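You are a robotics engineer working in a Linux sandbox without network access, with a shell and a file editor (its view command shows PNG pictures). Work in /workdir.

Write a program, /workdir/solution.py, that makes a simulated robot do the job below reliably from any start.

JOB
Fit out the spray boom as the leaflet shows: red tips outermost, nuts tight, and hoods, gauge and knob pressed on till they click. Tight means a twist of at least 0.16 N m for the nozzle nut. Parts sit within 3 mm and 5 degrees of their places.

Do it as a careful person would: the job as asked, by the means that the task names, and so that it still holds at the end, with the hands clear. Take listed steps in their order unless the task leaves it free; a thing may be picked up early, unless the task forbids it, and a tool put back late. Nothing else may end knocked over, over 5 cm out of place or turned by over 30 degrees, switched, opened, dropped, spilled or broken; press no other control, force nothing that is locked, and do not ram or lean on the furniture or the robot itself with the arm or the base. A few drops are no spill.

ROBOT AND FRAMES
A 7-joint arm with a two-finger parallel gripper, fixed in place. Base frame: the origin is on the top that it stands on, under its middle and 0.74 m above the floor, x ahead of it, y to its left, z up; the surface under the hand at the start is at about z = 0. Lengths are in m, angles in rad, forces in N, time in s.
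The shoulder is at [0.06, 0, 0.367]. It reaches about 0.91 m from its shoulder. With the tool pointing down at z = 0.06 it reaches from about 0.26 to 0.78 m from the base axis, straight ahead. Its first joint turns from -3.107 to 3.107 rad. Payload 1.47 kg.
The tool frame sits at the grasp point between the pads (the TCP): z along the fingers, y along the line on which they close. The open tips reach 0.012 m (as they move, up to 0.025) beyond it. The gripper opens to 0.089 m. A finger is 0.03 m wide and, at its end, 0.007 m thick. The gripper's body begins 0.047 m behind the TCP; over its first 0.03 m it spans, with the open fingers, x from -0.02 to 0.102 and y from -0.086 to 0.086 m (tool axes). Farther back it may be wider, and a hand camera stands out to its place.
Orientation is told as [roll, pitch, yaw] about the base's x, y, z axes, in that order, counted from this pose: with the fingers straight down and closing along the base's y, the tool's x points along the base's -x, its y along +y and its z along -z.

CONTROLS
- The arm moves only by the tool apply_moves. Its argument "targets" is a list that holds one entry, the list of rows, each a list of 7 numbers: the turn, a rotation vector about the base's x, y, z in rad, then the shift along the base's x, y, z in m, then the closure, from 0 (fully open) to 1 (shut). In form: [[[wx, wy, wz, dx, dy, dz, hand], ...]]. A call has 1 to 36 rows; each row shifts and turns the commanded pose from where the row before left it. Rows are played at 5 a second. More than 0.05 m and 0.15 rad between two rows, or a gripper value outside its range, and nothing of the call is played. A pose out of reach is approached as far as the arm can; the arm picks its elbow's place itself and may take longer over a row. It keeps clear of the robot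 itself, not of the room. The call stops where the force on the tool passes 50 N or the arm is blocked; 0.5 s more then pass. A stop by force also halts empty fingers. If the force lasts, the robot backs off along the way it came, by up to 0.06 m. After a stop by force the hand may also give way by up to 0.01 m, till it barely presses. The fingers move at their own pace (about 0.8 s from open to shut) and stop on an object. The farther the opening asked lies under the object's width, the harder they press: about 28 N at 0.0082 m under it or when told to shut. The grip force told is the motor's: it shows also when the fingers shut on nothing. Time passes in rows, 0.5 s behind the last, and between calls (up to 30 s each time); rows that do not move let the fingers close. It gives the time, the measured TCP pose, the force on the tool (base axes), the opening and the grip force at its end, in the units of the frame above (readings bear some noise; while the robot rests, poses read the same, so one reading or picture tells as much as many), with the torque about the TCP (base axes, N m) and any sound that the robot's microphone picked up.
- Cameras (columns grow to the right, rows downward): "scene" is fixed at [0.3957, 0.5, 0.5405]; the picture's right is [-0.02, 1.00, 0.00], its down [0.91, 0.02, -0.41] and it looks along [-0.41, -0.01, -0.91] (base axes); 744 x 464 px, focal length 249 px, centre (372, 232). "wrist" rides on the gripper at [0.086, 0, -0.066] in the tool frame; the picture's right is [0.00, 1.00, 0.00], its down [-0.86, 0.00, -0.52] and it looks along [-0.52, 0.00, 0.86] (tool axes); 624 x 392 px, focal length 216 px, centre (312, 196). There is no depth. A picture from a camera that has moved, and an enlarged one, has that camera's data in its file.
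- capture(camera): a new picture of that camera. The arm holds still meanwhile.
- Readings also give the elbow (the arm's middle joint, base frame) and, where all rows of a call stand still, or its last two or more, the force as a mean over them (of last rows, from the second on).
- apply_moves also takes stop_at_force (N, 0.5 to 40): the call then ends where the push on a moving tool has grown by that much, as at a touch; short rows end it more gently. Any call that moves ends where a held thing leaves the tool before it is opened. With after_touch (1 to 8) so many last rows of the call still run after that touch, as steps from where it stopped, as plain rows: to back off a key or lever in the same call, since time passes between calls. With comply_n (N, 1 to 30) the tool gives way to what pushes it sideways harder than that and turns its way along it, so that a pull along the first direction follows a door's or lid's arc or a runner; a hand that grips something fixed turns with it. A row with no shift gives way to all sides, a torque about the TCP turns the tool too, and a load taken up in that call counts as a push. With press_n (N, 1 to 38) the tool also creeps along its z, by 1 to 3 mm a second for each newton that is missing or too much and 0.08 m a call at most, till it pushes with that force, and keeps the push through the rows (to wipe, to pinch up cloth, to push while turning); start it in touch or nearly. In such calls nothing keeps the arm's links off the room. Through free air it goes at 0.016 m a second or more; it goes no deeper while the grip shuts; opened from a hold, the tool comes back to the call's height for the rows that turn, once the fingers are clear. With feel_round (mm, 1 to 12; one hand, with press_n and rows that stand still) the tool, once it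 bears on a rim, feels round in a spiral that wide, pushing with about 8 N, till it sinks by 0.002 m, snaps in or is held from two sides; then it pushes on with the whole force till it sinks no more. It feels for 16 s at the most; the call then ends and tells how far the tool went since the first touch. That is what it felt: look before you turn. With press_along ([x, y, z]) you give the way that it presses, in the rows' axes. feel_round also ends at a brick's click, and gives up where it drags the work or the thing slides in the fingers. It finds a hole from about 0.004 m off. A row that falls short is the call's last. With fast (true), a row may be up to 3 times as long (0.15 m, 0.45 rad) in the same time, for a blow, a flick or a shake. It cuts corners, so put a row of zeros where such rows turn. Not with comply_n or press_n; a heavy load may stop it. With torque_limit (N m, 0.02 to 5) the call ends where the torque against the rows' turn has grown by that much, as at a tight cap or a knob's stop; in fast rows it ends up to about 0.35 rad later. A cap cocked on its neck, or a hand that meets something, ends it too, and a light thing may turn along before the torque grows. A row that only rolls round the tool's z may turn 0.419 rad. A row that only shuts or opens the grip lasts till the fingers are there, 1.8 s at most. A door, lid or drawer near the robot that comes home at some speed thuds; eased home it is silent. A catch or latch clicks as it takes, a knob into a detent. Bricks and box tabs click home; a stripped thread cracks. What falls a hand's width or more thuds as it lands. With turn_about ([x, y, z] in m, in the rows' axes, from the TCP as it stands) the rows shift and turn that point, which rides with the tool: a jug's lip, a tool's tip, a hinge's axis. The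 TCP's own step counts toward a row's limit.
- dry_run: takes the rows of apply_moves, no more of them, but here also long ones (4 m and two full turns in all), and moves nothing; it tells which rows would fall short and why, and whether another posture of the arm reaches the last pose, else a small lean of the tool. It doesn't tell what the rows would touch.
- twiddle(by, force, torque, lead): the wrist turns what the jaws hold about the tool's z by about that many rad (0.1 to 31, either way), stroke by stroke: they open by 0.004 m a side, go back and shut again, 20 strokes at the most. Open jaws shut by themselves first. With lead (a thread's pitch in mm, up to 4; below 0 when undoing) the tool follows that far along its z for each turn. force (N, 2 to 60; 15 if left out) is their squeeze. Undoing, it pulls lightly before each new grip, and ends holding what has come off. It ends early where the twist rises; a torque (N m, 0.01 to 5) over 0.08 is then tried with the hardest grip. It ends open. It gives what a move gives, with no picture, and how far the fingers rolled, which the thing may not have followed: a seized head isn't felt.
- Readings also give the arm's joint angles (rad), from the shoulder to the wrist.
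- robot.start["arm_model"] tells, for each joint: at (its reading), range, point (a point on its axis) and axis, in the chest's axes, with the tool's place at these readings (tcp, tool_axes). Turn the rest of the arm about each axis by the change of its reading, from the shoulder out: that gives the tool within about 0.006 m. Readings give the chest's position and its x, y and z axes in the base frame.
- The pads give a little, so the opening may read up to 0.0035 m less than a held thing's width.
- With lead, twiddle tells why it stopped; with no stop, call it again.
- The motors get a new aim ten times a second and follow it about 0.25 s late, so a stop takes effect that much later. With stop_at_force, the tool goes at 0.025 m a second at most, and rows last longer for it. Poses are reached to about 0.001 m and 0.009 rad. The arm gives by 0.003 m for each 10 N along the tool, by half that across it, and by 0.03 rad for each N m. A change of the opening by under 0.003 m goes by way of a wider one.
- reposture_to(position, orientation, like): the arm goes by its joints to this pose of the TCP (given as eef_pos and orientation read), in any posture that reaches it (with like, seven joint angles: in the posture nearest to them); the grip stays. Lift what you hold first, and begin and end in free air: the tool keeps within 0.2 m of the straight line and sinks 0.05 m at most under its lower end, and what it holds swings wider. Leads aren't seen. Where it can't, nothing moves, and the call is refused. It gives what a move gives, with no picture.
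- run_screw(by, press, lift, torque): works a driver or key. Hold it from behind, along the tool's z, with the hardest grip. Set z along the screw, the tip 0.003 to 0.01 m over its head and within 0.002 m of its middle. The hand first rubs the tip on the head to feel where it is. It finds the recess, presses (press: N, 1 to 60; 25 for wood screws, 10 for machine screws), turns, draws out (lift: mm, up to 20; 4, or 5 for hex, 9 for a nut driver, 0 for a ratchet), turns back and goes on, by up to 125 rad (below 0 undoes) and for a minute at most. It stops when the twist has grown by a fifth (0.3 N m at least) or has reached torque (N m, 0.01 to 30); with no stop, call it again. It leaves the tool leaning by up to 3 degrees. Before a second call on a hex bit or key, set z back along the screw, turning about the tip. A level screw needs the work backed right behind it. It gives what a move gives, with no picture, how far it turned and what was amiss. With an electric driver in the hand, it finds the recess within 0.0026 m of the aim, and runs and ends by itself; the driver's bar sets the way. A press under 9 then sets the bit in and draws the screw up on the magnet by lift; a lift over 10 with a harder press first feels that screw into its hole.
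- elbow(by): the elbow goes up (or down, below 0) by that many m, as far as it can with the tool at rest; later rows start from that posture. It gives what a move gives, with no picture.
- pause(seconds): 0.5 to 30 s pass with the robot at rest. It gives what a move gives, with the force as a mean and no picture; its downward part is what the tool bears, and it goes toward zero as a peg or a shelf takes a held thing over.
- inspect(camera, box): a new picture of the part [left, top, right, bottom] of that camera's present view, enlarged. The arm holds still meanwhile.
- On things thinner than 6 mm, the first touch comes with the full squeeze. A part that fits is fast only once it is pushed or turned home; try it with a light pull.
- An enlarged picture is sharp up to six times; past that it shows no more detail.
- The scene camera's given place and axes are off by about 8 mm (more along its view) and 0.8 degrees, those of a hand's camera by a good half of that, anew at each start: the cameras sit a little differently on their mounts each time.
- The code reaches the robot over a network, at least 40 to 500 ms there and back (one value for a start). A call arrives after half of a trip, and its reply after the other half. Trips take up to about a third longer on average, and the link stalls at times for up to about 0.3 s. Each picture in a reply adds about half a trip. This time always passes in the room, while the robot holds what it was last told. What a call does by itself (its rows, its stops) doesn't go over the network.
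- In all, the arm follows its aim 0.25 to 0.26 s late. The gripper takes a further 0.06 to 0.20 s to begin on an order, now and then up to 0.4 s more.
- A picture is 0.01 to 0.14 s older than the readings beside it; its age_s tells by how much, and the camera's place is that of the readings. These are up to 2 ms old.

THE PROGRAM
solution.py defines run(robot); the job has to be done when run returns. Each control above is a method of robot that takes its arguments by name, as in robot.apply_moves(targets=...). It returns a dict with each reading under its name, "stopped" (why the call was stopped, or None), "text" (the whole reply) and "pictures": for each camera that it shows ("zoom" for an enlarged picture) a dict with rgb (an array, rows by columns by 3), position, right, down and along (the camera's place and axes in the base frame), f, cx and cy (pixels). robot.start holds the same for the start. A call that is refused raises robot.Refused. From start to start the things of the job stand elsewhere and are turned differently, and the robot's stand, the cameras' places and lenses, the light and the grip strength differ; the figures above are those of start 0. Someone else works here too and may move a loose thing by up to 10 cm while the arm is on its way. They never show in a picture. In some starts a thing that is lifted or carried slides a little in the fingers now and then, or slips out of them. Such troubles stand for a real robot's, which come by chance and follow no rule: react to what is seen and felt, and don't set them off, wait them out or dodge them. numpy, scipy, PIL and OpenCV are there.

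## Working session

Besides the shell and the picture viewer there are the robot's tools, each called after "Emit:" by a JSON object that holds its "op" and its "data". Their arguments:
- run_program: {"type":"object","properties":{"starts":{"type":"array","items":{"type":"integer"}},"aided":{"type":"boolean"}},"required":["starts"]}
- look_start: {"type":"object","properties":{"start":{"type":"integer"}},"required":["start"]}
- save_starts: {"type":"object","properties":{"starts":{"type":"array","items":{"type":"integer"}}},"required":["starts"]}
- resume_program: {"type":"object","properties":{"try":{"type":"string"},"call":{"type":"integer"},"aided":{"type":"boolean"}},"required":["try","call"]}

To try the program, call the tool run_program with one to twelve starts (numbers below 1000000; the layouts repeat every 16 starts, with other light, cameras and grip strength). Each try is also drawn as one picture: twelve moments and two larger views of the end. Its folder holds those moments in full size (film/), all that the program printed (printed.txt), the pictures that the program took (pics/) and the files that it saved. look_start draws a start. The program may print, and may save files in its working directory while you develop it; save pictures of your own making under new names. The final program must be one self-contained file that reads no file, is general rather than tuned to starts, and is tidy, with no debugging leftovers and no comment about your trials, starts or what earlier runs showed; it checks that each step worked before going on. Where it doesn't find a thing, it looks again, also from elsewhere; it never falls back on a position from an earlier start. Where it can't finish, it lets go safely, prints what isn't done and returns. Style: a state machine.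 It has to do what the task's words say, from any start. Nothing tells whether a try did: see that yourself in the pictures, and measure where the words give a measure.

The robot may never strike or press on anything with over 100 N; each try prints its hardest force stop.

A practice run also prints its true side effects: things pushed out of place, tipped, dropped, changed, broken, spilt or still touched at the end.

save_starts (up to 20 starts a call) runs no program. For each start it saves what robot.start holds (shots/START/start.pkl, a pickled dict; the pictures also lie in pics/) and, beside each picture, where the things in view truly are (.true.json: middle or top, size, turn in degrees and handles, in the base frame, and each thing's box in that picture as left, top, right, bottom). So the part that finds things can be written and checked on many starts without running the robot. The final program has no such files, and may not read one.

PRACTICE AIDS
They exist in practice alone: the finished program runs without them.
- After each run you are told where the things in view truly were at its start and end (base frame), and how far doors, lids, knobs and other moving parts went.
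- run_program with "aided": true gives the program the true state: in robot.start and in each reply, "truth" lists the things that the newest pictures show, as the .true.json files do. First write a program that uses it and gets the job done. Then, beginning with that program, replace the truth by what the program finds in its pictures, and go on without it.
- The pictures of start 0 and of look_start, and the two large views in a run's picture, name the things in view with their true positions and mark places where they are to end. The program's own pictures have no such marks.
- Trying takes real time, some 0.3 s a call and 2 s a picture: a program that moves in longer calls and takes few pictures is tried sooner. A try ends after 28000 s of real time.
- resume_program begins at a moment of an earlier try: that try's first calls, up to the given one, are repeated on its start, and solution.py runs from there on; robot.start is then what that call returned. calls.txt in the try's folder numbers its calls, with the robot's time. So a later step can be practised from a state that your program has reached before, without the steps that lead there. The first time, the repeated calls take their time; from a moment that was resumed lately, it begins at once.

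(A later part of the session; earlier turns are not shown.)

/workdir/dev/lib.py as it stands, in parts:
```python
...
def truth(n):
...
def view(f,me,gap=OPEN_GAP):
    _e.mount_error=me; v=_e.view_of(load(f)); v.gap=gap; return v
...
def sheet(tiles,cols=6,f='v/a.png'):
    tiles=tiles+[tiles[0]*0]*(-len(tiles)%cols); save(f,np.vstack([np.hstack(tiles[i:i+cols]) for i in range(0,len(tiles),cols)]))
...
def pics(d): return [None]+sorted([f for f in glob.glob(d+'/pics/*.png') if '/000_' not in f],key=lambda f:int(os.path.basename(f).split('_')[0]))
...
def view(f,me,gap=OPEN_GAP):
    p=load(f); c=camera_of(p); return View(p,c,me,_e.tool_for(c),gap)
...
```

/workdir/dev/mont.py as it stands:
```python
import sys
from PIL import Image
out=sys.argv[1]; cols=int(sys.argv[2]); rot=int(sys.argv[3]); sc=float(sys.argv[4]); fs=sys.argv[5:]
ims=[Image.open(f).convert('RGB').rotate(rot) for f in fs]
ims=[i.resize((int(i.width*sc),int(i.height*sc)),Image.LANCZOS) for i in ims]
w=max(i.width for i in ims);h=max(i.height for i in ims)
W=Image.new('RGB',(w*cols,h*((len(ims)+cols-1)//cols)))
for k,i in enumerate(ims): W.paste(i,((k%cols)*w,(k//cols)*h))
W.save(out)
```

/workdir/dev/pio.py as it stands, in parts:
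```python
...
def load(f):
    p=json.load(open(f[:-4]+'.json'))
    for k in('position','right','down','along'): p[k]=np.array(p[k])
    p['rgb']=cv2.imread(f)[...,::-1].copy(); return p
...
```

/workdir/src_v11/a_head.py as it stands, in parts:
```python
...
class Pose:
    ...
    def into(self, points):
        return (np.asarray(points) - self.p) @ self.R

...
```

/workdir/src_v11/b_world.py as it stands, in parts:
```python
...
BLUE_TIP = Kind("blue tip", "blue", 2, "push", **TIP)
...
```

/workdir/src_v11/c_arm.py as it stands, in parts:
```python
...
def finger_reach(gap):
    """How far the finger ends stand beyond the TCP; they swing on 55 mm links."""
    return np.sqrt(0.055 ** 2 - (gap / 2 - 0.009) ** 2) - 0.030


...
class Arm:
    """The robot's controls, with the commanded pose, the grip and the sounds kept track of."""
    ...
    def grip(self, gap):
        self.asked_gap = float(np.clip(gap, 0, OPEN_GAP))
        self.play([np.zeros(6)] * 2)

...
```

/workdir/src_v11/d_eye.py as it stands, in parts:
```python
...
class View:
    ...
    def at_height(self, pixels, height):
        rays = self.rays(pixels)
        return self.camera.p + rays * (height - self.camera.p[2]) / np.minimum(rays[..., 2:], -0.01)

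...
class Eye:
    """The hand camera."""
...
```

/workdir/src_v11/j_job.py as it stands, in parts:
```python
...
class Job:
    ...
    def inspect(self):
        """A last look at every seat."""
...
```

```bash
cd /workdir && export OMP_NUM_THREADS=1 OPENBLAS_NUM_THREADS=1; cat > dev/t69.py <<'E'
from lib import *
import lib
lib.DEBUG=lambda *a:None
d=sys.argv[1]
P=pics(d)[1:]
calls=[l.split() for l in open(d+'/calls.txt') if 'capture' in l or 'inspect' in l]
o=[]
for f,c in zip(P,calls):
    v=view(f,np.zeros(6))
    t=v.at_height(np.array([v.rgb.shape[1]/2,v.rgb.shape[0]/2]),0.01)
    if int(c[0])>int(sys.argv[2]): o.append(f"{c[0]}{'z' if 'zoom' in f else ''}@{float(c[1]):.0f}:{t[0]:.2f},{t[1]:.2f}")
print(' '.join(o))
print([(p.kind.name,p.middle) for p in truth(int(d.split('start')[1])) if p.kind is BLUE_TIP])
E
python dev/t69.py runs/056_start3072 260
```

```text
263z@343:0.30,0.06 274@361:0.13,0.28 275z@361:0.09,0.33 278z@365:0.09,0.33 281@370:0.21,0.23 282z@370:0.27,0.22 285z@374:0.27,0.22 290z@379:0.09,0.33 291@379:0.09,0.33 300z@394:0.28,0.40 307z@404:0.31,0.45 321z@425:0.27,0.22 322@426:0.27,0.22 331z@438:0.24,0.05 338z@449:0.28,0.06 349@464:0.28,0.46 350z@465:0.28,0.46 353z@468:0.28,0.46 357@474:0.31,0.07 358z@474:0.33,0.01 363z@481:0.33,0.00 371z@494:0.28,0.46 372@494:0.27,0.46 379z@505:0.27,0.27 386z@516:0.30,0.31 401z@540:0.33,0.01 402@540:0.33,-0.01 410@554:0.30,0.09 413@557:0.37,0.07 415@561:0.37,0.07 418@564:0.37,0.07 419z@564:0.35,0.01 423z@568:0.35,0.01 428z@592:0.35,0.01 429@592:0.36,0.00 432@595:0.33,-0.05 434@599:0.33,-0.05 437@602:0.33,-0.05 438z@602:0.35,0.01 441z@606:0.35,0.01 447z@629:0.35,0.01 448@629:0.36,0.00 458@643:0.37,0.07 460@647:0.37,0.07 463@650:0.37,0.07 464z@650:0.35,0.01 468z@654:0.35,0.01 473z@677:0.35,0.01 474@678:0.36,0.00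 477@681:0.31,-0.09 480@684:0.34,0.05 483@688:0.25,-0.18 489@698:0.15,0.09 498@711:0.30,0.09 501@714:0.19,0.21 505@720:0.33,-0.10 508@724:0.27,-0.13 511@729:0.42,0.20 514@732:0.50,-0.12 518@738:0.03,-0.14 521@742:0.02,0.01 527@751:0.07,0.17 530@754:-0.04,0.12 533@758:0.25,0.31 537@765:0.37,-0.31 540@768:0.67,-0.05 544@773:0.13,-0.31 547@777:-0.00,-0.12 551@785:0.68,0.00 557@795:0.03,0.33 563@804:0.64,-0.34 568@813:-0.08,0.07 571@816:0.37,0.45 576@823:0.51,-0.35 582@834:0.65,0.50 586@839:0.11,0.51 589@844:0.53,0.51 592@846:0.34,0.67 595@849:0.07,0.67 598@852:0.09,0.79 602@858:0.33,-0.05 604@862:0.33,-0.05 607@864:0.33,-0.05 608z@864:0.35,0.01 611z@868:0.35,0.01 614@874:0.33,-0.10 615z@874:0.38,-0.06 618z@877:0.38,-0.07 624z@899:0.35,0.01 625@899:0.36,0.00 634@912:0.33,0.05 637@915:0.31,0.13 640@918:0.33,-0.09 644@923:0.22,0.21 647@928:0.44,0.09 651@932:0.02,-0.15 654@936:0.48,-0.13 657@940:0.12,-0.01 660@944:0.23,0.21 665@950:0.33,-0.30 668@954:0.25,-0.21 671@958:0.07,-0.21 677@967:0.02,0.29 680@972:0.14,0.09 683@975:0.34,0.29 688@984:0.63,-0.05 692@990:-0.02,-0.25 696@995:0.58,-0.21 699@998:0.47,-0.35 705@1008:0.47,0.40 710@1014:0.15,-0.40 714@1019:-0.17,-0.09 719@1026:0.70,0.02 725@1035:0.07,0.30 728@1040:0.21,0.48 733@1046:-0.04,0.21 739@1058:0.69,-0.23 744@1066:0.17,0.44 748@1074:0.53,0.46 755@1083:-0.07,-0.27 759@1089:0.68,-0.34 765@1098:-0.05,0.44 768@1102:-0.03,0.36 771@1106:0.35,0.57 774@1109:0.63,0.53 778@1114:0.07,0.57 781@1119:0.45,0.74 784@1121:0.44,0.65 787@1124:0.19,0.71 790@1127:-0.03,0.71 793@1129:0.16,0.82 796@1132:-0.07,0.81 802@1141:0.33,-0.05 804@1145:0.33,-0.05 807@1148:0.33,-0.05 808z@1148:0.35,0.01 811z@1151:0.35,0.01 817z@1172:0.35,0.01 818@1172:0.36,0.00 827@1184:0.30,-0.09 830@1187:0.22,-0.23 834@1192:0.33,0.09 837@1196:0.28,0.07 840@1200:0.04,0.03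 843@1203:0.50,-0.12 847@1208:-0.02,-0.15 850@1211:0.16,-0.28 854@1218:0.43,0.21 857@1221:0.07,0.25 860@1224:0.23,0.31 864@1231:0.37,-0.31 868@1236:0.10,0.22 871@1240:-0.08,0.07 874@1243:0.01,0.03 880@1252:0.01,-0.27 884@1258:0.73,-0.14 887@1260:0.73,-0.08 891@1268:-0.05,0.04 897@1278:0.35,0.45 902@1287:0.59,-0.35 906@1294:0.00,-0.31 912@1302:-0.01,0.33 916@1309:0.65,0.48 919@1313:0.53,0.49 922@1316:0.11,0.53 925@1319:0.39,0.74 928@1321:0.33,0.74 931@1324:0.03,0.80 934@1326:0.01,0.65 938@1332:0.33,-0.05 940@1336:0.33,-0.05 943@1338:0.33,-0.05 944z@1338:0.35,0.01 947z@1342:0.35,0.01 952z@1377:0.37,-0.05 953@1377:0.37,-0.05 966@1401:0.31,-0.09 969@1404:0.34,0.05 972@1408:0.39,-0.24 975@1410:0.19,-0.17 979@1415:0.26,0.11 982@1420:0.41,0.14 985@1423:0.50,-0.05 988@1426:0.14,-0.02 991@1430:0.41,-0.23 994@1434:0.22,-0.25 1000@1442:0.07,0.06 1003@1445:0.22,0.27 1007@1450:0.16,-0.25 1011@1456:0.62,-0.09 1016@1463:0.02,0.29 1019@1468:0.43,0.30 1025@1476:0.59,-0.30 1031@1483:0.35,0.38 1036@1491:0.31,-0.40 1039@1496:-0.01,-0.21 1043@1502:0.48,-0.31 1047@1507:-0.09,0.02 1050@1511:-0.05,-0.27 1054@1518:0.71,-0.12 1060@1527:-0.11,0.31 1063@1532:0.13,0.43 1066@1535:-0.03,0.31 1070@1541:0.49,0.47 1076@1551:0.69,-0.36 1082@1560:0.37,0.53 1085@1564:0.61,0.53 1089@1570:0.15,0.55 1092@1573:-0.05,0.45 1096@1579:0.59,0.64 1099@1583:0.39,0.65 1102@1586:0.19,0.67 1105@1590:-0.03,0.62 1108@1593:0.23,0.84 1111@1596:0.13,0.77 1114@1598:-0.05,0.75 1123z@1626:0.35,0.01 1124@1627:0.33,0.03
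[('blue tip', array([0.278, 0.463, 0.01 ])), ('blue tip', array([0.332, 0.006, 0.01 ]))]
```

```bash
cd /workdir && export OMP_NUM_THREADS=1 OPENBLAS_NUM_THREADS=1; cat > dev/t70.py <<'E'
from lib import *
d=sys.argv[1]; want=[int(x) for x in sys.argv[2:]]
P=pics(d)[1:]
calls=[l.split() for l in open(d+'/calls.txt') if 'capture' in l or 'inspect' in l]
tiles=[]
for f,c in zip(P,calls):
    if int(c[0]) in want:
        im=(255*(load(f)['rgb']/255.)**.7).astype('u1')
        tiles.append(cv2.putText(cv2.resize(im,(390,245)),c[0],(2,15),0,.5,(255,255,0)))
sheet(tiles,4)
E
python dev/t70.py runs/056_start3072 357 358 363 401 402 418 419 423 428 438 441 447 464 473 608 611 624 808 817 944 952 953 1123 1124
```

```text
(no output)
```

View /workdir/v/a.png

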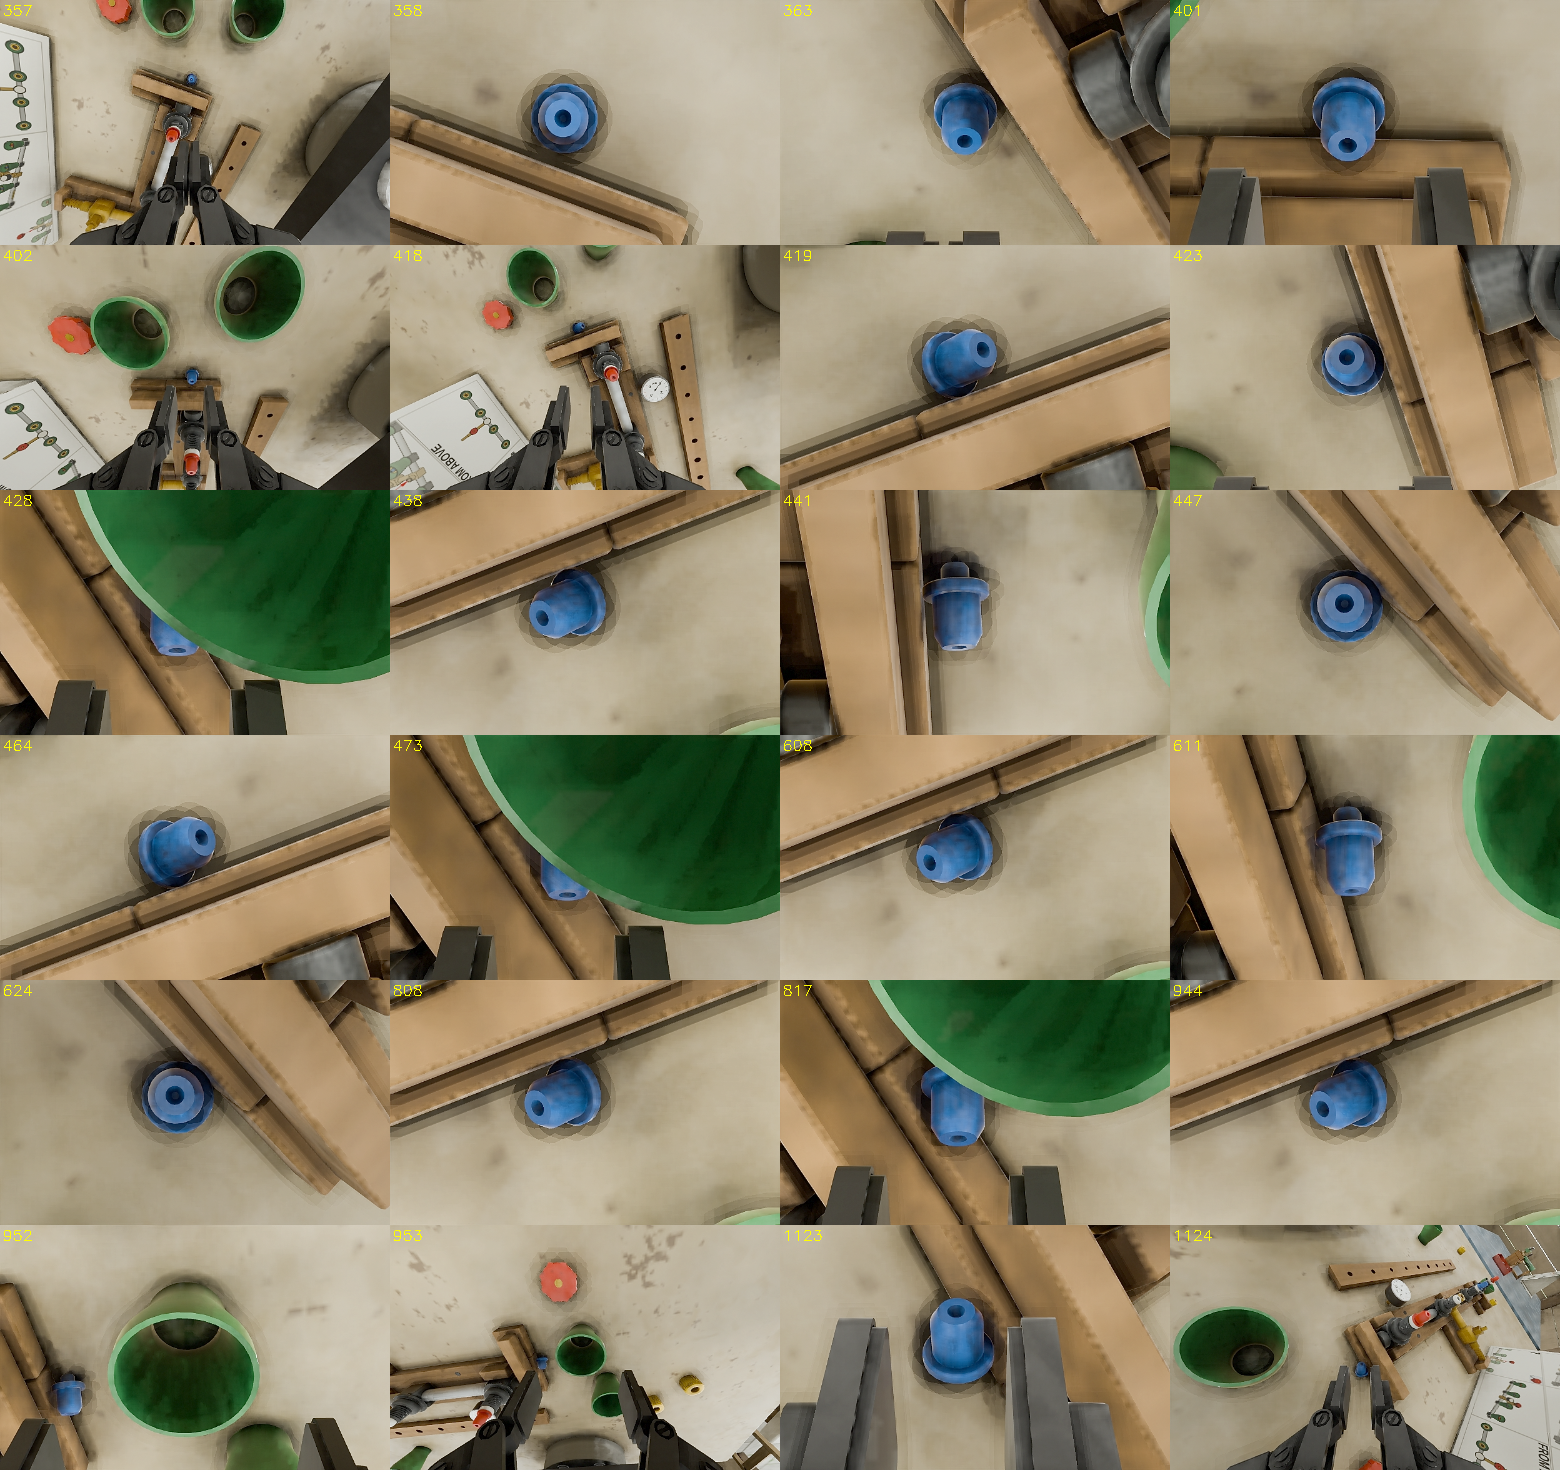

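```bash
cd /workdir && sed -n '396,412p' runs/056_start3072/calls.txt; cat src/i_plan.py
```

```text
396 535.0 s apply_moves
397 537.7 s reposture_to
398 538.8 s reposture_to
399 539.7 s apply_moves
400 539.8 s dry_run
401 540.0 s inspect
402 540.3 s capture
403 544.0 s apply_moves
404 545.9 s apply_moves
405 548.6 s apply_moves
406 549.8 s apply_moves
407 551.7 s apply_moves
408 553.1 s reposture_to
409 554.0 s apply_moves
410 554.2 s capture
411 556.2 s reposture_to
412 557.1 s apply_moves


# ---------------------------------------------------------------- planning grips

HOVER = 0.05
SLANTS = np.radians(np.arange(-174, 181, 6))
ASKEW = np.radians(12)      # a part that is only pushed in finds its seat at this tilt
LEAN_COST = 1.2


@dataclass
class Hold:
    """A way to have a part between the fingers."""
    part: Part          # in the tool frame
    width: float
    cost: float = 0.0
    askew: float = 0.0  # the tilt at which the part is to go into its seat
    slack: float = 0.0  # by how much the part may be narrower, as it turns between the closing fingers

    def squared(self):
        """The hold to go by at the goal."""
        kind, axis = self.part.kind, turn([0, 1, 0], self.askew) @ self.part.axis
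        middle = self.part.at(0) + (kind.height / 2 - kind.radius * abs(self.askew)) * axis
        return Hold(Part(kind, middle, axis), self.width)


@dataclass
class Stance:
    """Where the hand takes or leaves a part, and how far it is open there."""
    pose: Pose
    opening: float
    way: list           # the shifts by which the hand leaves
    joints: np.ndarray  # at the end of that way
    cost: float


@dataclass
class Plan:
    part: Part
    goal: Part
    hold: Hold
    pick: Stance


def slanted(slant):
    """A held part's axis in the tool frame."""
    return np.array([np.sin(slant), 0, -np.cos(slant)])


@cache
def holds(kind, band, slant):
    """The sound holds on one of a kind's bands with its axis at this slant to the fingers, the best first."""
    if band is None:
        return rough_holds(kind, slant)
    low, high, width = kind.bands[band]
    axis, end = slanted(slant), finger_reach(width)
    contact = np.linspace(low, high, 19)[:, None] * axis
    rings = np.vstack([np.linspace(*section.reshape(2, 2), 8) for section in kind.sections])
    flanges = ring_points(np.zeros(3), axis, rings, 90).reshape(-1, 3)
    flanges = flanges[flanges[:, 1] > width / 2 + 0.4 * MM]

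    def inset(points):
        return np.minimum(PAD_HALF_WIDTH - abs(points[:, 0]), end - points[:, 2])

    found = []
    for aside in (0, 6, -6, 11, -11, 14, -14):
        sound = []
        for depth in np.arange(-4, 14, 0.5):
            foot = np.array([aside * MM, 0, end - depth * MM]) - contact.mean(0)
            gripped = np.clip(inset(foot + contact) / (0.1 * width), 0, 1).mean() * (high - low)
            if gripped > MM + 0.08 * width and (inset(foot + flanges) < -1.2 * MM).all():
                cost = 2 * max(0, 1 - gripped / min(high - low, 0.012)) + 0.04 * abs(aside) + 0.01 * depth
                sound.append(Hold(Part(kind, foot + kind.height / 2 * axis, axis), width, cost))
        if sound:
            best = np.argmin([hold.cost for hold in sound])
            found += [sound[n] for n in sorted({0, best // 2, best})]
    return sorted(found, key=lambda hold: hold.cost)


def rough_holds(kind, slant):
    """Holds round a part's middle, whichever way it lies. They only serve to get it out of a tight spot."""
    width = max(kind.height, 2 * kind.radius) + 0.2 * kind.span
    return [Hold(Part(kind, np.array([aside * MM, 0, finger_reach(width) - depth * kind.radius]), slanted(slant)),
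                 width, 1 + 0.08 * abs(aside) - depth, slack=0.45 * width)
            for aside in (0, 6, -6, 11, -11) for depth in (0.6, 0.35)]


@cache
def hand_skins(gap):
    """Points on the hand, from the finger ends back, each lot with the room that it needs and the room that is ample."""
    fingers = finger_boxes(gap)
    return [(np.vstack([box_skin(box, pitch * MM) for box in solid]), least * MM, ample * MM)
            for solid, pitch, least, ample in ((fingers[:2], 4, 1.4, 6), (fingers[2:], 8, 1, 10), (HAND_BODY, 12, 2.5, 16))]


def tools_round(part, held):
    """All the tool's axes, at small steps, that bring a held part's axis onto a given part's."""
    spins = Rot.from_rotvec(np.outer(np.radians(np.arange(0, 360, 4.5)), UP)).as_matrix()
    return np.stack([*across(part.axis), part.axis], 1) @ spins @ np.stack([*across(held.axis), held.axis])


class Planner:
    """Chooses how to hold a part, so that it can be both taken where it is and left where it is to go."""

    def __init__(self, pilot):
        self.pilot, self.bench, self.kinematics = pilot, pilot.bench, pilot.kinematics
        self.failed = []    # tool poses at which something went wrong

    def way_out(self, axes, part):
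        """The shifts that leave a part: as steeply up as open fingers can, and from the table then back along the hand."""
        steep = unit(UP - axes[2, 1] * axes[:, 1])
        if part.seat:
            top = max(thing.top for thing in self.bench.stack(part.seat) if thing is not part)
            return [(top - part.at(0)[2] + 0.022 + 0.7 * part.kind.radius) * steep]
        return [HOVER * steep] if axes[2, 2] < -0.99 else [0.3 * HOVER * steep, -0.7 * HOVER * axes[:, 2]]

    def postures(self, part, held):
        """The tool's axes at which the arm reaches a part, each with the joints there and above and the cost."""
        options = self.kinematics.postures([Pose(part.middle - R @ held.middle, R) for R in tools_round(part, held)
                                            if R[2, 2] < 0.05 and abs(R[2, 1]) < 0.6])
        if not options:
            return []
        poses, low = zip(*options)
        high, usable = self.kinematics.onward([pose.shifted(sum(self.way_out(pose.R, part))) for pose in poses], low)
        usable &= abs(high - low).max(1) < 1
        costs = np.abs(low) @ AWKWARDNESS + [self.pose_cost(pose) for pose in poses]
        return [(poses[n].R, (low[n], high[n]), costs[n]) for n in np.argsort(costs) if usable[n]]

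    def pose_cost(self, pose):
        """What speaks against a pose: a leaning hand, fingers at unequal heights, the camera close to the arm's foot."""
        lean = angle_between(pose.R[:, 2], -UP)
        from_foot = np.hypot(*(pose.out(self.pilot.eye.mount.p) - self.kinematics.points[0])[:2])
        return LEAN_COST * lean + 1 - np.cos(lean) + 2 * abs(pose.R[2, 1]) + 8 * max(0, 0.22 - from_foot)

    def spare_room(self, pose, gap, without):
        """How much room the hand has: 0 where it has the least that it needs, 1 where it has ample."""
        skins = [(pose.out(skin), least, ample) for skin, least, ample in hand_skins(round(gap, 3))]
        spare = min(1, *((skin[:, 2].min() - least) / (0.6 * ample - least) for skin, least, ample in skins))
        for skin, least, ample in skins:
            if spare > 0:
                spare = min(spare, (self.bench.distance(skin, without, 0.02).min() - least) / (ample - least))
        return spare

    def stance(self, part, hold, postures=None):
        """The best stance for having a part, held in this way, at its pose; None if there is none."""
        best = None
        for R, joints, cost in self.postures(part, hold.part) if postures is None else postures:
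            if best and cost > best.cost:
                break
            pose = Pose(part.middle - R @ hold.part.middle, R)
            cost += 1.5 * sum(np.linalg.norm(pose.p - other.p) < 0.04 and np.trace(R.T @ other.R) > 2.8
                              for other in self.failed)
            options = []
            for play, risk in ((0.012, 0), (0.006, 0.5)):
                spare = self.spare_room(pose, hold.width + play, [part])
                if spare > 0:
                    options.append((risk + (1 - spare) + 1.5 * (1 - spare) ** 4, hold.width + play))
                if spare == 1:
                    break
            if not options or min(self.pilot.arm_room(q, [part]) for q in joints) < 0.008:
                continue
            risk, opening = min(options)
            way = self.way_out(R, part)
            above = pose.shifted(sum(way))
            cost += risk + self.bench.hides(above.out(self.pilot.eye.mount.p), part.skin()[::4] + 2 * MM * UP,
                                            [part, *self.bench.stack(part.seat or "")]).mean()
            if ((best is None or cost < best.cost) and self.spare_room(pose, hold.width, [part]) > 0
                    and all(self.spare_room(pose.shifted(shift), opening, [part]) > 0 for shift in (way[0] / 2, way[0], sum(way)))
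                    and self.pilot.can_leave(above, joints[1], opening)):
                best = Stance(pose, opening, way, joints[1], cost)
        return best

    def stance_astride(self, part, way):
        """An upright stance in which a part that moves along this way passes between the fingers."""
        hold = rough_holds(part.kind, 0)[0]
        return self.stance(part, hold, [option for option in self.postures(part, hold.part)
                                        if abs(option[0][:, 1] @ unit(way)) < 0.2])

    def resting_places(self, part):
        """Poses on open table at which a part can be left: upright, or else lying with its top toward the robot."""
        bench, foot = self.bench, self.kinematics.points[0] * [1, 1, 0]
        spots = bench.boom.out(table_grid((0, 0), 0.6, 0.03, 0).reshape(-1, 3))
        spots = spots[(box_distance(bench.boom.into(spots), TABLE) < -0.07)
                      & (abs(np.linalg.norm(spots - foot, axis=1) - 0.5) < 0.17)]
        for tilt in dict.fromkeys((0, part.kind.tilts[0], np.pi / 2)):
            options = []
            for swerve in (-1.2, -0.6, 0.6, 1.2) if tilt else (0,):
                ways = unit(foot - spots) @ turn(UP, swerve)
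                room = np.min([bench.distance(spots + along * np.sin(tilt) * ways + 0.01 * UP, [part], 0.1)
                               for along in (0, 0.06, 0.12, 0.18)], 0)
                merit = room - 0.03 * np.linalg.norm(spots - part.middle, axis=1)
                options += [(merit[n], spots[n], ways[n]) for n in np.flatnonzero(room > part.kind.span + 0.015)]
            options.sort(key=lambda option: -option[0])
            for _, spot, way in options[:20:5]:
                yield Part(part.kind, spot + part.kind.resting_height(tilt) * UP, np.cos(tilt) * UP + np.sin(tilt) * way)

    def plans(self, part, goals, rough=False):
        """The best plan for each of the goals that a part can be got to."""
        kind = part.kind
        taken = Part(kind, part.middle) if rough else part

        @cache
        def picks(band, slant):
            options = holds(kind, band, slant)
            postures = options and self.postures(taken, options[0].part)
            return [(hold, cache(partial(self.stance, part, hold, postures))) for hold in options if postures]

        for goal in goals:
            bands = [None] if rough else [0] if goal.seat else range(len(kind.bands))
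            askews = [0, ASKEW] if goal.seat and kind.fitting == "push" else [0]
            ways = [(LEAN_COST * (abs(abs(slant) - taken.tilt) + abs(abs(slant) - askew - goal.tilt)), slant, band, askew)
                    for slant, band, askew in product(SLANTS, bands, askews) if abs(slant) >= askew]
            best, least = None, np.inf
            for leaning, slant, band, askew in sorted(ways, key=lambda way: way[0]):
                postures = None
                for hold, pick in picks(band, slant) if leaning + 0.3 < least else ():
                    hold = replace(hold, cost=hold.cost + 6 * askew, askew=np.sign(slant) * askew)
                    if leaning + hold.cost + 0.3 > least or not pick():
                        continue
                    postures = self.postures(goal, hold.squared().part) if postures is None else postures
                    place = self.stance(goal, hold.squared(), postures)
                    if place and (cost := hold.cost + pick().cost + place.cost) < least:
                        best, least = Plan(part, goal, hold, pick()), cost
            DEBUG("plan", kind.name, least)
            if best:
                yield best

    def possible_without(self, absent, part, goals):
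        everything = self.bench.parts
        self.bench.parts = [thing for thing in everything if thing not in absent]
        possible = any(self.plans(part, goals))
        self.bench.parts = everything
        return possible

    def leads_on(self, plan, goals):
        """Whether the part could be taken on from where a plan leaves it to one of the goals."""
        return self.possible_without([plan.part], plan.goal, goals)

    def in_the_way(self, part, goals):
        """The loose part, if any, that has to be moved first: nearer ones are left out till there is a plan."""
        others = sorted(self.bench.loose(), key=lambda other: np.linalg.norm(other.middle - part.middle))[1:5]
        if not others or not self.possible_without(others, part, goals):
            return []
        return [next(other for n, other in enumerate(others, 1) if self.possible_without(others[:n], part, goals))]
```

```bash
cd /workdir && sed -n '625,636p;794,803p' runs/056_start3072/calls.txt | tr '\n' ';'; cat dev/mk.sh; cat dev/dbg.py | head -90
```

```text
625 899.1 s capture;626 901.9 s apply_moves;627 903.0 s apply_moves;628 904.0 s apply_moves;629 905.3 s apply_moves;630 907.0 s apply_moves;631 909.0 s reposture_to;632 911.0 s reposture_to;633 911.9 s apply_moves;634 912.0 s capture;635 914.0 s reposture_to;636 914.9 s apply_moves;794 1130.9 s reposture_to;795 1131.8 s apply_moves;796 1132.0 s capture;797 1133.7 s reposture_to;798 1135.1 s reposture_to;799 1137.3 s reposture_to;800 1139.5 s reposture_to;801 1141.1 s apply_moves;802 1141.2 s capture;803 1145.2 s pause;#!/bin/bash
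# usage: mk.sh [extra.py]  -> debug build
cd /workdir; cat src/a_head.py dev/dbg.py src/[b-z]_*.py $1 > solution.py; python -m py_compile solution.py
python dev/names.py
python dev/smoke.py
import time as _time, pickle as _pickle, os as _os
np.set_printoptions(suppress=True, linewidth=200, precision=4)
_OFFLINE=_os.path.exists('/workdir/dev') and _os.getcwd()=='/workdir'
_STATE={'t':0,'calls':0}
def DEBUG(*a):
    a=[round(float(x),4) if isinstance(x,(float,np.floating)) else x for x in a]
    if _OFFLINE: print('  #',*a)
    else:
        with open('log.txt','a') as f: print(f"[{_STATE['calls']} {_STATE['t']:.0f}]",*a,file=f)
def DEBUG_KEEP(*a):
    if not _OFFLINE:
        with open('keep.pkl','ab') as f: _pickle.dump((_STATE['calls'],*[_plain(x) for x in a]),f)
def _plain(x):
    if isinstance(x,Part): return dict(kind=[n for n,v in globals().items() if v is x.kind][0],middle=x.middle,axis=x.axis,seat=x.seat)
    if isinstance(x,Pose): return dict(p=x.p,R=x.R)
    if isinstance(x,Bench): return dict(boom=_plain(x.boom),leaflet=_plain(x.leaflet),parts=_plain(x.parts))
    if isinstance(x,Edges): return x.view.n
    if isinstance(x,(list,tuple)): return [_plain(y) for y in x]
    return x
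class DEBUG_ROBOT:
    def __init__(s,r): s.r=r; s.start=r.start; s.Refused=r.Refused
    def __getattr__(s,n):
        def f(**k):
            _STATE['calls']+=1
            r=getattr(s.r,n)(**k); _STATE['t']=r.get('t',_STATE['t'])
            for p in (r.get('pictures') or {}).values(): p['call']=_STATE['pics']=_STATE.get('pics',0)+1
            if r.get('pictures'): _STATE['truth']=r.get('truth')
            if r.get('heard') or (r.get('stopped') and 'as much as was asked' not in r['stopped']): DEBUG('  >',n,r.get('stopped'),r.get('heard'))
            return r
        return f
def DEBUG_TRUTH(part):
    t=_STATE.get('truth') or []
    if isinstance(t,dict): t=t.get('things',[])
    t=[x for x in t if 'centre' in x and getattr(part.kind,'name','?').split()[-1] in x['name']]
    if not t: return ''
    x=min(t,key=lambda x:np.linalg.norm(part.middle-x['centre']))
    return f"err {((part.middle-x['centre'])*1000).round(1)} tilt {np.degrees(part.tilt):.0f}/{x['tilt']}"
def DEBUG_VIEW(v,p):
    v.n=p.get('call')
    if v.n: DEBUG_KEEP('pic',v.n,v.told,v.tool,v.gap,_STATE.get('truth'))
def DEBUG_PRINT(*a):
    DEBUG('!!',*a); print(f"[{_STATE['calls']}]",*a)
def DEBUG_STATE(j):
    DEBUG_KEEP('state',j.bench,j.eye.mount_error,j.scout.table,[STEPS.index(s) for s in j.done])
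def DEBUG_PLAN(j):
    h,s=j.hold,j.stance; a=h.part.axis
    DEBUG(f"PLAN {j.part.kind.name} -> {j.goal.seat or j.goal.middle} tilt {np.degrees(j.part.tilt):.0f}->{np.degrees(j.goal.tilt):.0f} slant {np.degrees(np.arctan2(a[0],-a[2])):.0f} foot {(h.part.at(0)-[0,0,finger_reach(h.width)]).round(4)*1e3} hc {h.cost:.2f} lean {np.degrees(np.arccos(-s.pose.R[2,2])):.0f} play {(s.opening-h.width)*1e3:.0f} cost {s.cost:.2f}")
    if not j.goal.seat: DEBUG_PRINT('relocate',j.part.kind.name,round(np.degrees(j.part.tilt)),round(np.degrees(j.goal.tilt)))
def DEBUG_HELD(j,g):
    t=_STATE.get('truth') or []
    if isinstance(t,dict): t=t.get('things',[])
    t=[x for x in t if 'centre' in x and g.kind.name.split()[-1] in x['name']]
    if t:
        x=min(t,key=lambda x:np.linalg.norm(g.middle-x['centre'])); d=(x['centre']-g.middle)@j.arm.pose.R*1000
        DEBUG('HELD true-guess (tool)',d.round(1),'tilt',x['tilt'])
        if np.linalg.norm(d)>1.8 or abs(x['tilt']-np.degrees(g.tilt))>3: DEBUG_PRINT('held off',g.kind.name,d.round(1),x['tilt'])
def DEBUG_NUDGE(k,n):
    i=round((np.linalg.norm(n)/.00055)**2)
    if i>1: DEBUG_PRINT('nudges',k.name,i)
def DEBUG_SWING(a,b):
    DEBUG_KEEP('swing',a,b)
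    if abs(a-b).max()>.5: DEBUG('OTHER POSTURE',a.round(2),b.round(2))
```

```bash
cd /workdir && cat > dev/x_grip.py <<'E'

def run(robot):
    arm=Arm(robot); eye=Eye(robot,arm)
    def show(tag):
        r=robot.inspect(camera='wrist',box=[232,180,392,280])
        t=r.get('truth') or []
        if isinstance(t,dict): t=t['things']
        for x in t:
            if 'blue' in x['name']: print(tag,'gap',arm.gap,'p',arm.pose.p,'F',arm.reply['force'],'tip',x['centre'],x.get('tilt'),'in tool',arm.pose.into(x['centre'])*1000, 'reach',finger_reach(arm.gap))
    print(arm.pose.R); show('before')
    for g in (0.018,0.014,0.010,0.004):
        arm.grip(g); show(g)
E
dev/mk.sh dev/x_grip.py; awk '$1>630 && $1<797' runs/056_start3072/calls.txt | awk '{printf "%s:%s ", $1, substr($4,1,1)}'
```

```text
[[-1.  0.  0.]
 [ 0.  1.  0.]
 [ 0.  0. -1.]]
631:r 632:r 633:a 634:c 635:r 636:a 637:c 638:r 639:a 640:c 641:r 642:r 643:a 644:c 645:r 646:a 647:c 648:r 649:r 650:a 651:c 652:r 653:a 654:c 655:r 656:a 657:c 658:r 659:a 660:c 661:r 662:r 663:r 664:a 665:c 666:r 667:a 668:c 669:r 670:a 671:c 672:r 673:r 674:r 675:r 676:a 677:c 678:r 679:a 680:c 681:r 682:a 683:c 684:r 685:r 686:r 687:a 688:c 689:r 690:r 691:a 692:c 693:r 694:r 695:a 696:c 697:r 698:a 699:c 700:r 701:r 702:r 703:r 704:a 705:c 706:r 707:r 708:r 709:a 710:c 711:r 712:r 713:a 714:c 715:r 716:r 717:r 718:a 719:c 720:r 721:r 722:r 723:r 724:a 725:c 726:r 727:a 728:c 729:r 730:r 731:r 732:a 733:c 734:r 735:r 736:r 737:r 738:a 739:c 740:r 741:r 742:r 743:a 744:c 745:r 746:r 747:a 748:c 749:r 750:r 751:r 752:r 753:r 754:a 755:c 756:r 757:r 758:a 759:c 760:r 761:r 762:r 763:r 764:a 765:c 766:r 767:a 768:c 769:r 770:a 771:c 772:r 773:a 774:c 775:r 776:r 777:a 778:c 779:r 780:a 781:c 782:r 783:a 784:c 785:r 786:a 787:c 788:r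 789:a 790:c 791:r 792:a 793:c 794:r 795:a 796:c Traceback (most recent call last):
  File "/workdir/dev/smoke.py", line 8, in <module>
    try: runpy.run_path('/workdir/solution.py')['run'](R())
         ~~~~~~~~~~~~~~~~~~~~~~~~~~~~~~~~~~~~~~~~~~~~~^^^^^
  File "/workdir/solution.py", line 2127, in run
    print(arm.pose.R); show('before')
                       ~~~~^^^^^^^^^^
  File "/workdir/solution.py", line 2122, in show
    r=robot.inspect(camera='wrist',box=[232,180,392,280])
      ^^^^^^^^^^^^^
AttributeError: 'R' object has no attribute 'inspect'
```

Emit:
{"op": "resume_program", "data": {"try": "056_start3072", "call": 404, "aided": true}}

```text
start 3072: the program crashed; ended at 546 s after 0 calls; force stops 0; side effects: boom tip is still touched; picture: runs/057_start3072/film.png
truly, at the start (base frame, m): gauze strainer middle [0.435, 0.566, 0.013], turned -162.0 degrees; red spray tip middle [0.09, 0.33, 0.01], turned 85.0 degrees; gauze strainer middle [0.188, 0.745, 0.013], turned 49.0 degrees; blue spray tip middle [0.278, 0.463, 0.01], turned 63.0 degrees; gauze strainer middle [0.277, 0.352, 0.013], turned -41.0 degrees; gauze strainer middle [0.156, 0.345, 0.013], turned -23.0 degrees; red spray tip middle [0.275, 0.221, 0.01], turned 106.0 degrees; nozzle nut middle [0.407, 0.682, 0.011], turned -34.0 degrees; drift hood middle [0.337, 0.58, 0.025], turned 124.0 degrees; nozzle nut middle [0.154, 0.701, 0.011], turned -168.0 degrees; drift hood middle [0.113, 0.426, 0.025], turned 133.0 degrees; nozzle nut middle [0.266, -0.221, 0.011], turned 39.0 degrees; drift hood middle [0.378, -0.055, 0.025], turned -90.0 degrees; nozzle nut middle [0.224, -0.165, 0.011], turned -176.0 degrees; drift hood middle [0.289, -0.083,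 0.025], turned -106.0 degrees; pressure gauge middle [0.273, 0.132, 0.018], turned -2.0 degrees
truly, at the end (base frame, m): red spray tip middle [0.331, 0.491, 0.077], turned 63.0 degrees; blue spray tip middle [0.33, 0.35, 0.077], turned 121.0 degrees; blue spray tip middle [0.332, 0.006, 0.01], turned 34.0 degrees; gauze strainer middle [0.33, 0.21, 0.06], turned -68.0 degrees; red spray tip middle [0.33, 0.069, 0.077], turned 109.0 degrees; nozzle nut middle [0.407, 0.682, 0.011], turned -34.0 degrees; drift hood middle [0.337, 0.58, 0.025], turned 124.0 degrees; nozzle nut middle [0.154, 0.701, 0.011], turned -168.0 degrees; drift hood middle [0.113, 0.426, 0.025], turned 133.0 degrees; drift hood middle [0.378, -0.055, 0.025], turned -90.0 degrees; nozzle nut middle [0.224, -0.165, 0.011], turned -176.0 degrees; drift hood middle [0.289, -0.083, 0.025], turned -106.0 degrees; pressure gauge middle [0.273, 0.132, 0.018], turned -2.0 degrees; tap knob middle [0.451, -0.045, 0.01], turned 104.0 degrees; boom pipe middle [0.393, 0.28, 0.041], turned -90.0 degrees; leaflet middle [0.615, 0.238, 0.133], turned -85.0 degrees
Traceback (most recent call last):
  File "solution.py", line 2120, in run
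    arm=Arm(robot); eye=Eye(robot,arm)
                        ~~~^^^^^^^^^^^
  File "solution.py", line 701, in __init__
    self.whole = robot.start["pictures"]["wrist"]
                 ~~~~~~~~~~~~~~~~~~~~~~~^^^^^^^^^
KeyError: 'wrist'
```

```bash
cd /workdir && sed -i 's/; eye=Eye(robot,arm)//' dev/x_grip.py; dev/mk.sh dev/x_grip.py 2>/dev/null >/dev/null; awk '$1>670 && $1<678 || $1>699&&$1<710 || $1>719&&$1<766' runs/056_start3072/calls.txt | awk '{printf "%s:%s@%s ", $1, substr($4,1,1),$2}'
```

```text
671:c@958.1 672:r@960.3 673:r@962.0 674:r@963.9 675:r@965.6 676:a@966.5 677:c@966.7 700:r@1001.0 701:r@1003.2 702:r@1004.7 703:r@1006.5 704:a@1007.4 705:c@1007.5 706:r@1009.1 707:r@1011.2 708:r@1013.2 709:a@1014.1 720:r@1027.7 721:r@1030.8 722:r@1032.5 723:r@1034.3 724:a@1035.2 725:c@1035.4 726:r@1038.7 727:a@1039.5 728:c@1039.7 729:r@1041.2 730:r@1043.1 731:r@1045.1 732:a@1045.9 733:c@1046.1 734:r@1050.2 735:r@1052.9 736:r@1054.5 737:r@1056.8 738:a@1057.6 739:c@1057.8 740:r@1060.5 741:r@1063.1 742:r@1065.1 743:a@1066.0 744:c@1066.1 745:r@1069.0 746:r@1071.7 747:a@1073.3 748:c@1073.5 749:r@1075.8 750:r@1077.4 751:r@1079.0 752:r@1080.7 753:r@1082.3 754:a@1083.2 755:c@1083.3 756:r@1085.9 757:r@1087.5 758:a@1089.1 759:c@1089.2 760:r@1091.9 761:r@1094.1 762:r@1095.9 763:r@1097.5 764:a@1098.3 765:c@1098.5 
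```

Emit:
{"op": "resume_program", "data": {"try": "056_start3072", "call": 404, "aided": true}}

```text
start 3072: the program ran to its end; ended at 553 s after 9 calls; force stops 0; side effects: boom tip is still touched; picture: runs/058_start3072/film.png
truly, at the start (base frame, m): gauze strainer middle [0.435, 0.566, 0.013], turned -162.0 degrees; red spray tip middle [0.09, 0.33, 0.01], turned 85.0 degrees; gauze strainer middle [0.188, 0.745, 0.013], turned 49.0 degrees; blue spray tip middle [0.278, 0.463, 0.01], turned 63.0 degrees; gauze strainer middle [0.277, 0.352, 0.013], turned -41.0 degrees; gauze strainer middle [0.156, 0.345, 0.013], turned -23.0 degrees; red spray tip middle [0.275, 0.221, 0.01], turned 106.0 degrees; nozzle nut middle [0.407, 0.682, 0.011], turned -34.0 degrees; drift hood middle [0.337, 0.58, 0.025], turned 124.0 degrees; nozzle nut middle [0.154, 0.701, 0.011], turned -168.0 degrees; drift hood middle [0.113, 0.426, 0.025], turned 133.0 degrees; nozzle nut middle [0.266, -0.221, 0.011], turned 39.0 degrees; drift hood middle [0.378, -0.055, 0.025], turned -90.0 degrees; nozzle nut middle [0.224, -0.165, 0.011], turned -176.0 degrees; drift hood middle [0.289, -0.083, 0.025], turned -106.0 degrees; pressure gauge middle [0.273, 0.132, 0.018], turned -2.0 degrees
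truly, at the end (base frame, m): red spray tip middle [0.331, 0.491, 0.077], turned 63.0 degrees; blue spray tip middle [0.33, 0.35, 0.077], turned 121.0 degrees; blue spray tip middle [0.332, 0.006, 0.01], turned 34.0 degrees; gauze strainer middle [0.33, 0.21, 0.06], turned -68.0 degrees; red spray tip middle [0.33, 0.069, 0.077], turned 109.0 degrees; nozzle nut middle [0.407, 0.682, 0.011], turned -34.0 degrees; drift hood middle [0.337, 0.58, 0.025], turned 124.0 degrees; nozzle nut middle [0.154, 0.701, 0.011], turned -168.0 degrees; drift hood middle [0.113, 0.426, 0.025], turned 133.0 degrees; drift hood middle [0.378, -0.055, 0.025], turned -90.0 degrees; nozzle nut middle [0.224, -0.165, 0.011], turned -176.0 degrees; drift hood middle [0.289, -0.083, 0.025], turned -106.0 degrees; pressure gauge middle [0.273, 0.132, 0.018], turned -2.0 degrees; tap knob middle [0.451, -0.045, 0.01], turned 104.0 degrees; boom pipe middle [0.393, 0.28, 0.041], turned -90.0 degrees; leaflet middle [0.615, 0.238, 0.133], turned -85.0 degrees
[[ 0.0242 -0.9997  0.    ]
 [-0.9997 -0.0242  0.    ]
 [ 0.      0.     -1.    ]]
before gap 0.0116 p [ 0.3319 -0.0053  0.0337] F [-0.2, 1.0, 0.5] tip [0.33, 0.35, 0.077] 0 in tool [-355.2419   -6.6993  -43.3   ] reach 0.024906830176217608
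before gap 0.0116 p [ 0.3319 -0.0053  0.0337] F [-0.2, 1.0, 0.5] tip [0.332, 0.006, 0.01] 0 in tool [-11.2943  -0.3734  23.7   ] reach 0.024906830176217608
0.018 gap 0.0182 p [ 0.3318 -0.0053  0.0336] F [0.1, 0.2, -0.5] tip [0.33, 0.35, 0.077] 0 in tool [-355.2395   -6.7993  -43.4   ] reach 0.02499990909083396
0.018 gap 0.0182 p [ 0.3318 -0.0053  0.0336] F [0.1, 0.2, -0.5] tip [0.332, 0.006, 0.01] 0 in tool [-11.2919  -0.4734  23.6   ] reach 0.02499990909083396
0.014 gap 0.0139 p [ 0.3319 -0.0053  0.0336] F [0.0, -0.7, 0.3] tip [0.33, 0.35, 0.077] 0 in tool [-355.2419   -6.6993  -43.4   ] reach 0.024961782176345045
0.014 gap 0.0139 p [ 0.3319 -0.0053  0.0336] F [0.0, -0.7, 0.3] tip [0.332, 0.006, 0.01] 0 in tool [-11.2943  -0.3734  23.6   ] reach 0.024961782176345045
0.01 gap 0.0116 p [ 0.3319 -0.0053  0.0336] F [-0.3, 0.5, -0.2] tip [0.33, 0.35, 0.077] 0 in tool [-355.2419   -6.6993  -43.4   ] reach 0.024906830176217608
0.01 gap 0.0116 p [ 0.3319 -0.0053  0.0336] F [-0.3, 0.5, -0.2] tip [0.332, 0.006, 0.01] 0 in tool [-11.2943  -0.3734  23.6   ] reach 0.024906830176217608
0.004 gap 0.0116 p [ 0.3319 -0.0053  0.0336] F [0.4, 1.0, 0.1] tip [0.33, 0.35, 0.077] 0 in tool [-355.2419   -6.6993  -43.4   ] reach 0.024906830176217608
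0.004 gap 0.0116 p [ 0.3319 -0.0053  0.0336] F [0.4, 1.0, 0.1] tip [0.332, 0.006, 0.01] 0 in tool [-11.2943  -0.3734  23.6   ] reach 0.024906830176217608
```

```bash
cd /workdir && awk '$1>480 && $1<500' runs/056_start3072/calls.txt | awk '{printf "%s:%s@%s ", $1, substr($4,1,1),$2}'; cat > dev/x_show.py <<'E'

def run(robot):
    s=robot.start
    print({k:v for k,v in s.items() if k in('eef_pos','orientation','joint angles','force','wrist_torque','stopped','finger_gap','elbow')})
    robot.capture(camera='scene'); robot.capture(camera='wrist')
E
dev/mk.sh dev/x_show.py 2>/dev/null >/dev/null
```

```text
481:r@686.8 482:a@687.7 483:c@687.9 484:r@690.8 485:r@692.2 486:r@693.6 487:r@695.9 488:a@697.5 489:c@697.7 490:r@699.8 491:a@701.2 492:r@702.8 493:r@704.2 494:a@706.0 495:r@708.3 496:r@710.4 497:a@711.2 498:c@711.4 499:r@713.4 
```

Emit:
{"op": "resume_program", "data": {"try": "056_start3072", "call": 490}}

```text
start 3072: the program ran to its end; ended at 699 s after 2 calls; force stops 0; side effects: none; picture: runs/059_start3072/film.png
truly, at the start (base frame, m): gauze strainer middle [0.435, 0.566, 0.013], turned -162.0 degrees; red spray tip middle [0.09, 0.33, 0.01], turned 85.0 degrees; gauze strainer middle [0.188, 0.745, 0.013], turned 49.0 degrees; blue spray tip middle [0.278, 0.463, 0.01], turned 63.0 degrees; gauze strainer middle [0.277, 0.352, 0.013], turned -41.0 degrees; gauze strainer middle [0.156, 0.345, 0.013], turned -23.0 degrees; red spray tip middle [0.275, 0.221, 0.01], turned 106.0 degrees; nozzle nut middle [0.407, 0.682, 0.011], turned -34.0 degrees; drift hood middle [0.337, 0.58, 0.025], turned 124.0 degrees; nozzle nut middle [0.154, 0.701, 0.011], turned -168.0 degrees; drift hood middle [0.113, 0.426, 0.025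], turned 133.0 degrees; nozzle nut middle [0.266, -0.221, 0.011], turned 39.0 degrees; drift hood middle [0.378, -0.055, 0.025], turned -90.0 degrees; nozzle nut middle [0.224, -0.165, 0.011], turned -176.0 degrees; drift hood middle [0.289, -0.083, 0.025], turned -106.0 degrees; pressure gauge middle [0.273, 0.132, 0.018], turned -2.0 degrees
truly, at the end (base frame, m): gauze strainer middle [0.33, 0.07, 0.06], turned 156.0 degrees; red spray tip middle [0.331, 0.491, 0.077], turned 63.0 degrees; blue spray tip middle [0.33, 0.35, 0.077], turned 121.0 degrees; blue spray tip middle [0.348, -0.013, 0.007], turned 157.0 degrees; gauze strainer middle [0.33, 0.21, 0.06], turned -68.0 degrees; red spray tip middle [0.33, 0.069, 0.077], turned 109.0 degrees; nozzle nut middle [0.407, 0.682, 0.011], turned -34.0 degrees; drift hood middle [0.337, 0.58, 0.025], turned 124.0 degrees; nozzle nut middle [0.154, 0.701, 0.011], turned -168.0 degrees; drift hood middle [0.113, 0.426, 0.025], turned 133.0 degrees; nozzle nut middle [0.266, -0.221, 0.011], turned 39.0 degrees; drift hood middle [0.378, -0.055, 0.025], turned -90.0 degrees; nozzle nut middle [0.224, -0.165, 0.011], turned -176.0 degrees; drift hood middle [0.289, -0.083, 0.025], turned -106.0 degrees; pressure gauge middle [0.273, 0.132, 0.018], turned -2.0 degrees; tap knob middle [0.451, -0.045, 0.01], turned 104.0 degrees
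{'stopped': None, 'eef_pos': [0.18, 0.0902, 0.1783], 'orientation': [0.355, 0.363, 1.213], 'force': [-0.3, 0.7, 0.5], 'wrist_torque': [0.02, 0.0, -0.01], 'finger_gap': 0.0182, 'joint angles': [-0.661, 1.091, 1.555, 2.576, 2.353, -1.272, 0.524], 'elbow': [0.2957, -0.1188, 0.4989]}
```

Emit:
{"op": "resume_program", "data": {"try": "056_start3072", "call": 493}}

```text
start 3072: the program ran to its end; ended at 703 s after 2 calls; force stops 1, the hardest at 61 N; side effects: boom strainer is still touched; picture: runs/060_start3072/film.png
truly, at the start (base frame, m): gauze strainer middle [0.435, 0.566, 0.013], turned -162.0 degrees; red spray tip middle [0.09, 0.33, 0.01], turned 85.0 degrees; gauze strainer middle [0.188, 0.745, 0.013], turned 49.0 degrees; blue spray tip middle [0.278, 0.463, 0.01], turned 63.0 degrees; gauze strainer middle [0.277, 0.352, 0.013], turned -41.0 degrees; gauze strainer middle [0.156, 0.345, 0.013], turned -23.0 degrees; red spray tip middle [0.275, 0.221, 0.01], turned 106.0 degrees; nozzle nut middle [0.407, 0.682, 0.011], turned -34.0 degrees; drift hood middle [0.337, 0.58, 0.025], turned 124.0 degrees; nozzle nut middle [0.154, 0.701, 0.011], turned -168.0 degrees; drift hood middle [0.113, 0.426, 0.025], turned 133.0 degrees; nozzle nut middle [0.266, -0.221, 0.011], turned 39.0 degrees; drift hood middle [0.378, -0.055, 0.025], turned -90.0 degrees; nozzle nut middle [0.224, -0.165, 0.011], turned -176.0 degrees; drift hood middle [0.289, -0.083, 0.025], turned -106.0 degrees; pressure gauge middle [0.273, 0.132, 0.018], turned -2.0 degrees
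truly, at the end (base frame, m): gauze strainer middle [0.331, 0.07, 0.06], turned 157.0 degrees; red spray tip middle [0.331, 0.49, 0.077], turned 63.0 degrees; blue spray tip middle [0.331, 0.35, 0.077], turned 121.0 degrees; blue spray tip middle [0.348, -0.013, 0.007], turned 157.0 degrees; gauze strainer middle [0.331, 0.21, 0.06], turned -109.0 degrees; red spray tip middle [0.332, 0.07, 0.077], turned 109.0 degrees; nozzle nut middle [0.407, 0.682, 0.011], turned -34.0 degrees; drift hood middle [0.337, 0.58, 0.025], turned 124.0 degrees; nozzle nut middle [0.154, 0.701, 0.011], turned -168.0 degrees; drift hood middle [0.113, 0.426, 0.025], turned 133.0 degrees; nozzle nut middle [0.266, -0.221, 0.011], turned 39.0 degrees; drift hood middle [0.378, -0.055, 0.025], turned -90.0 degrees; drift hood middle [0.289, -0.083, 0.025], turned -106.0 degrees; pressure gauge middle [0.273, 0.132, 0.018], turned -2.0 degrees; tap knob middle [0.451, -0.045, 0.01], turned 104.0 degrees; boom pipe middle [0.394, 0.28, 0.041], turned -90.0 degrees
{'stopped': 'the force on the tool passed its limit at 61 N (the readings are from after the stop); the commanded pose is now the measured one', 'eef_pos': [0.3025, 0.1993, 0.0875], 'orientation': [-0.125, -0.148, 1.089], 'force': [-2.4, 0.3, 1.4], 'wrist_torque': [-0.01, 0.04, 0.01], 'finger_gap': 0.0182, 'joint angles': [-0.143, 0.578, 1.141, 2.669, 1.581, -0.611, 1.299], 'elbow': [0.2407, 0.0222, 0.5979]}
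```

```bash
cd /workdir && python dev/mont.py v/a.png 2 0 1 runs/059_start3072/pics/*[12]_scene.png runs/060_start3072/pics/*[12]_scene.png runs/059_start3072/pics/*[12]_wrist.png runs/060_start3072/pics/*[12]_wrist.png
```

```text
Traceback (most recent call last):
  File "/workdir/dev/mont.py", line 4, in <module>
    ims=[Image.open(f).convert('RGB').rotate(rot) for f in fs]
         ~~~~~~~~~~^^^
FileNotFoundError: [Errno 2] No such file or directory: 'runs/059_start3072/pics/*[12]_scene.png'
```

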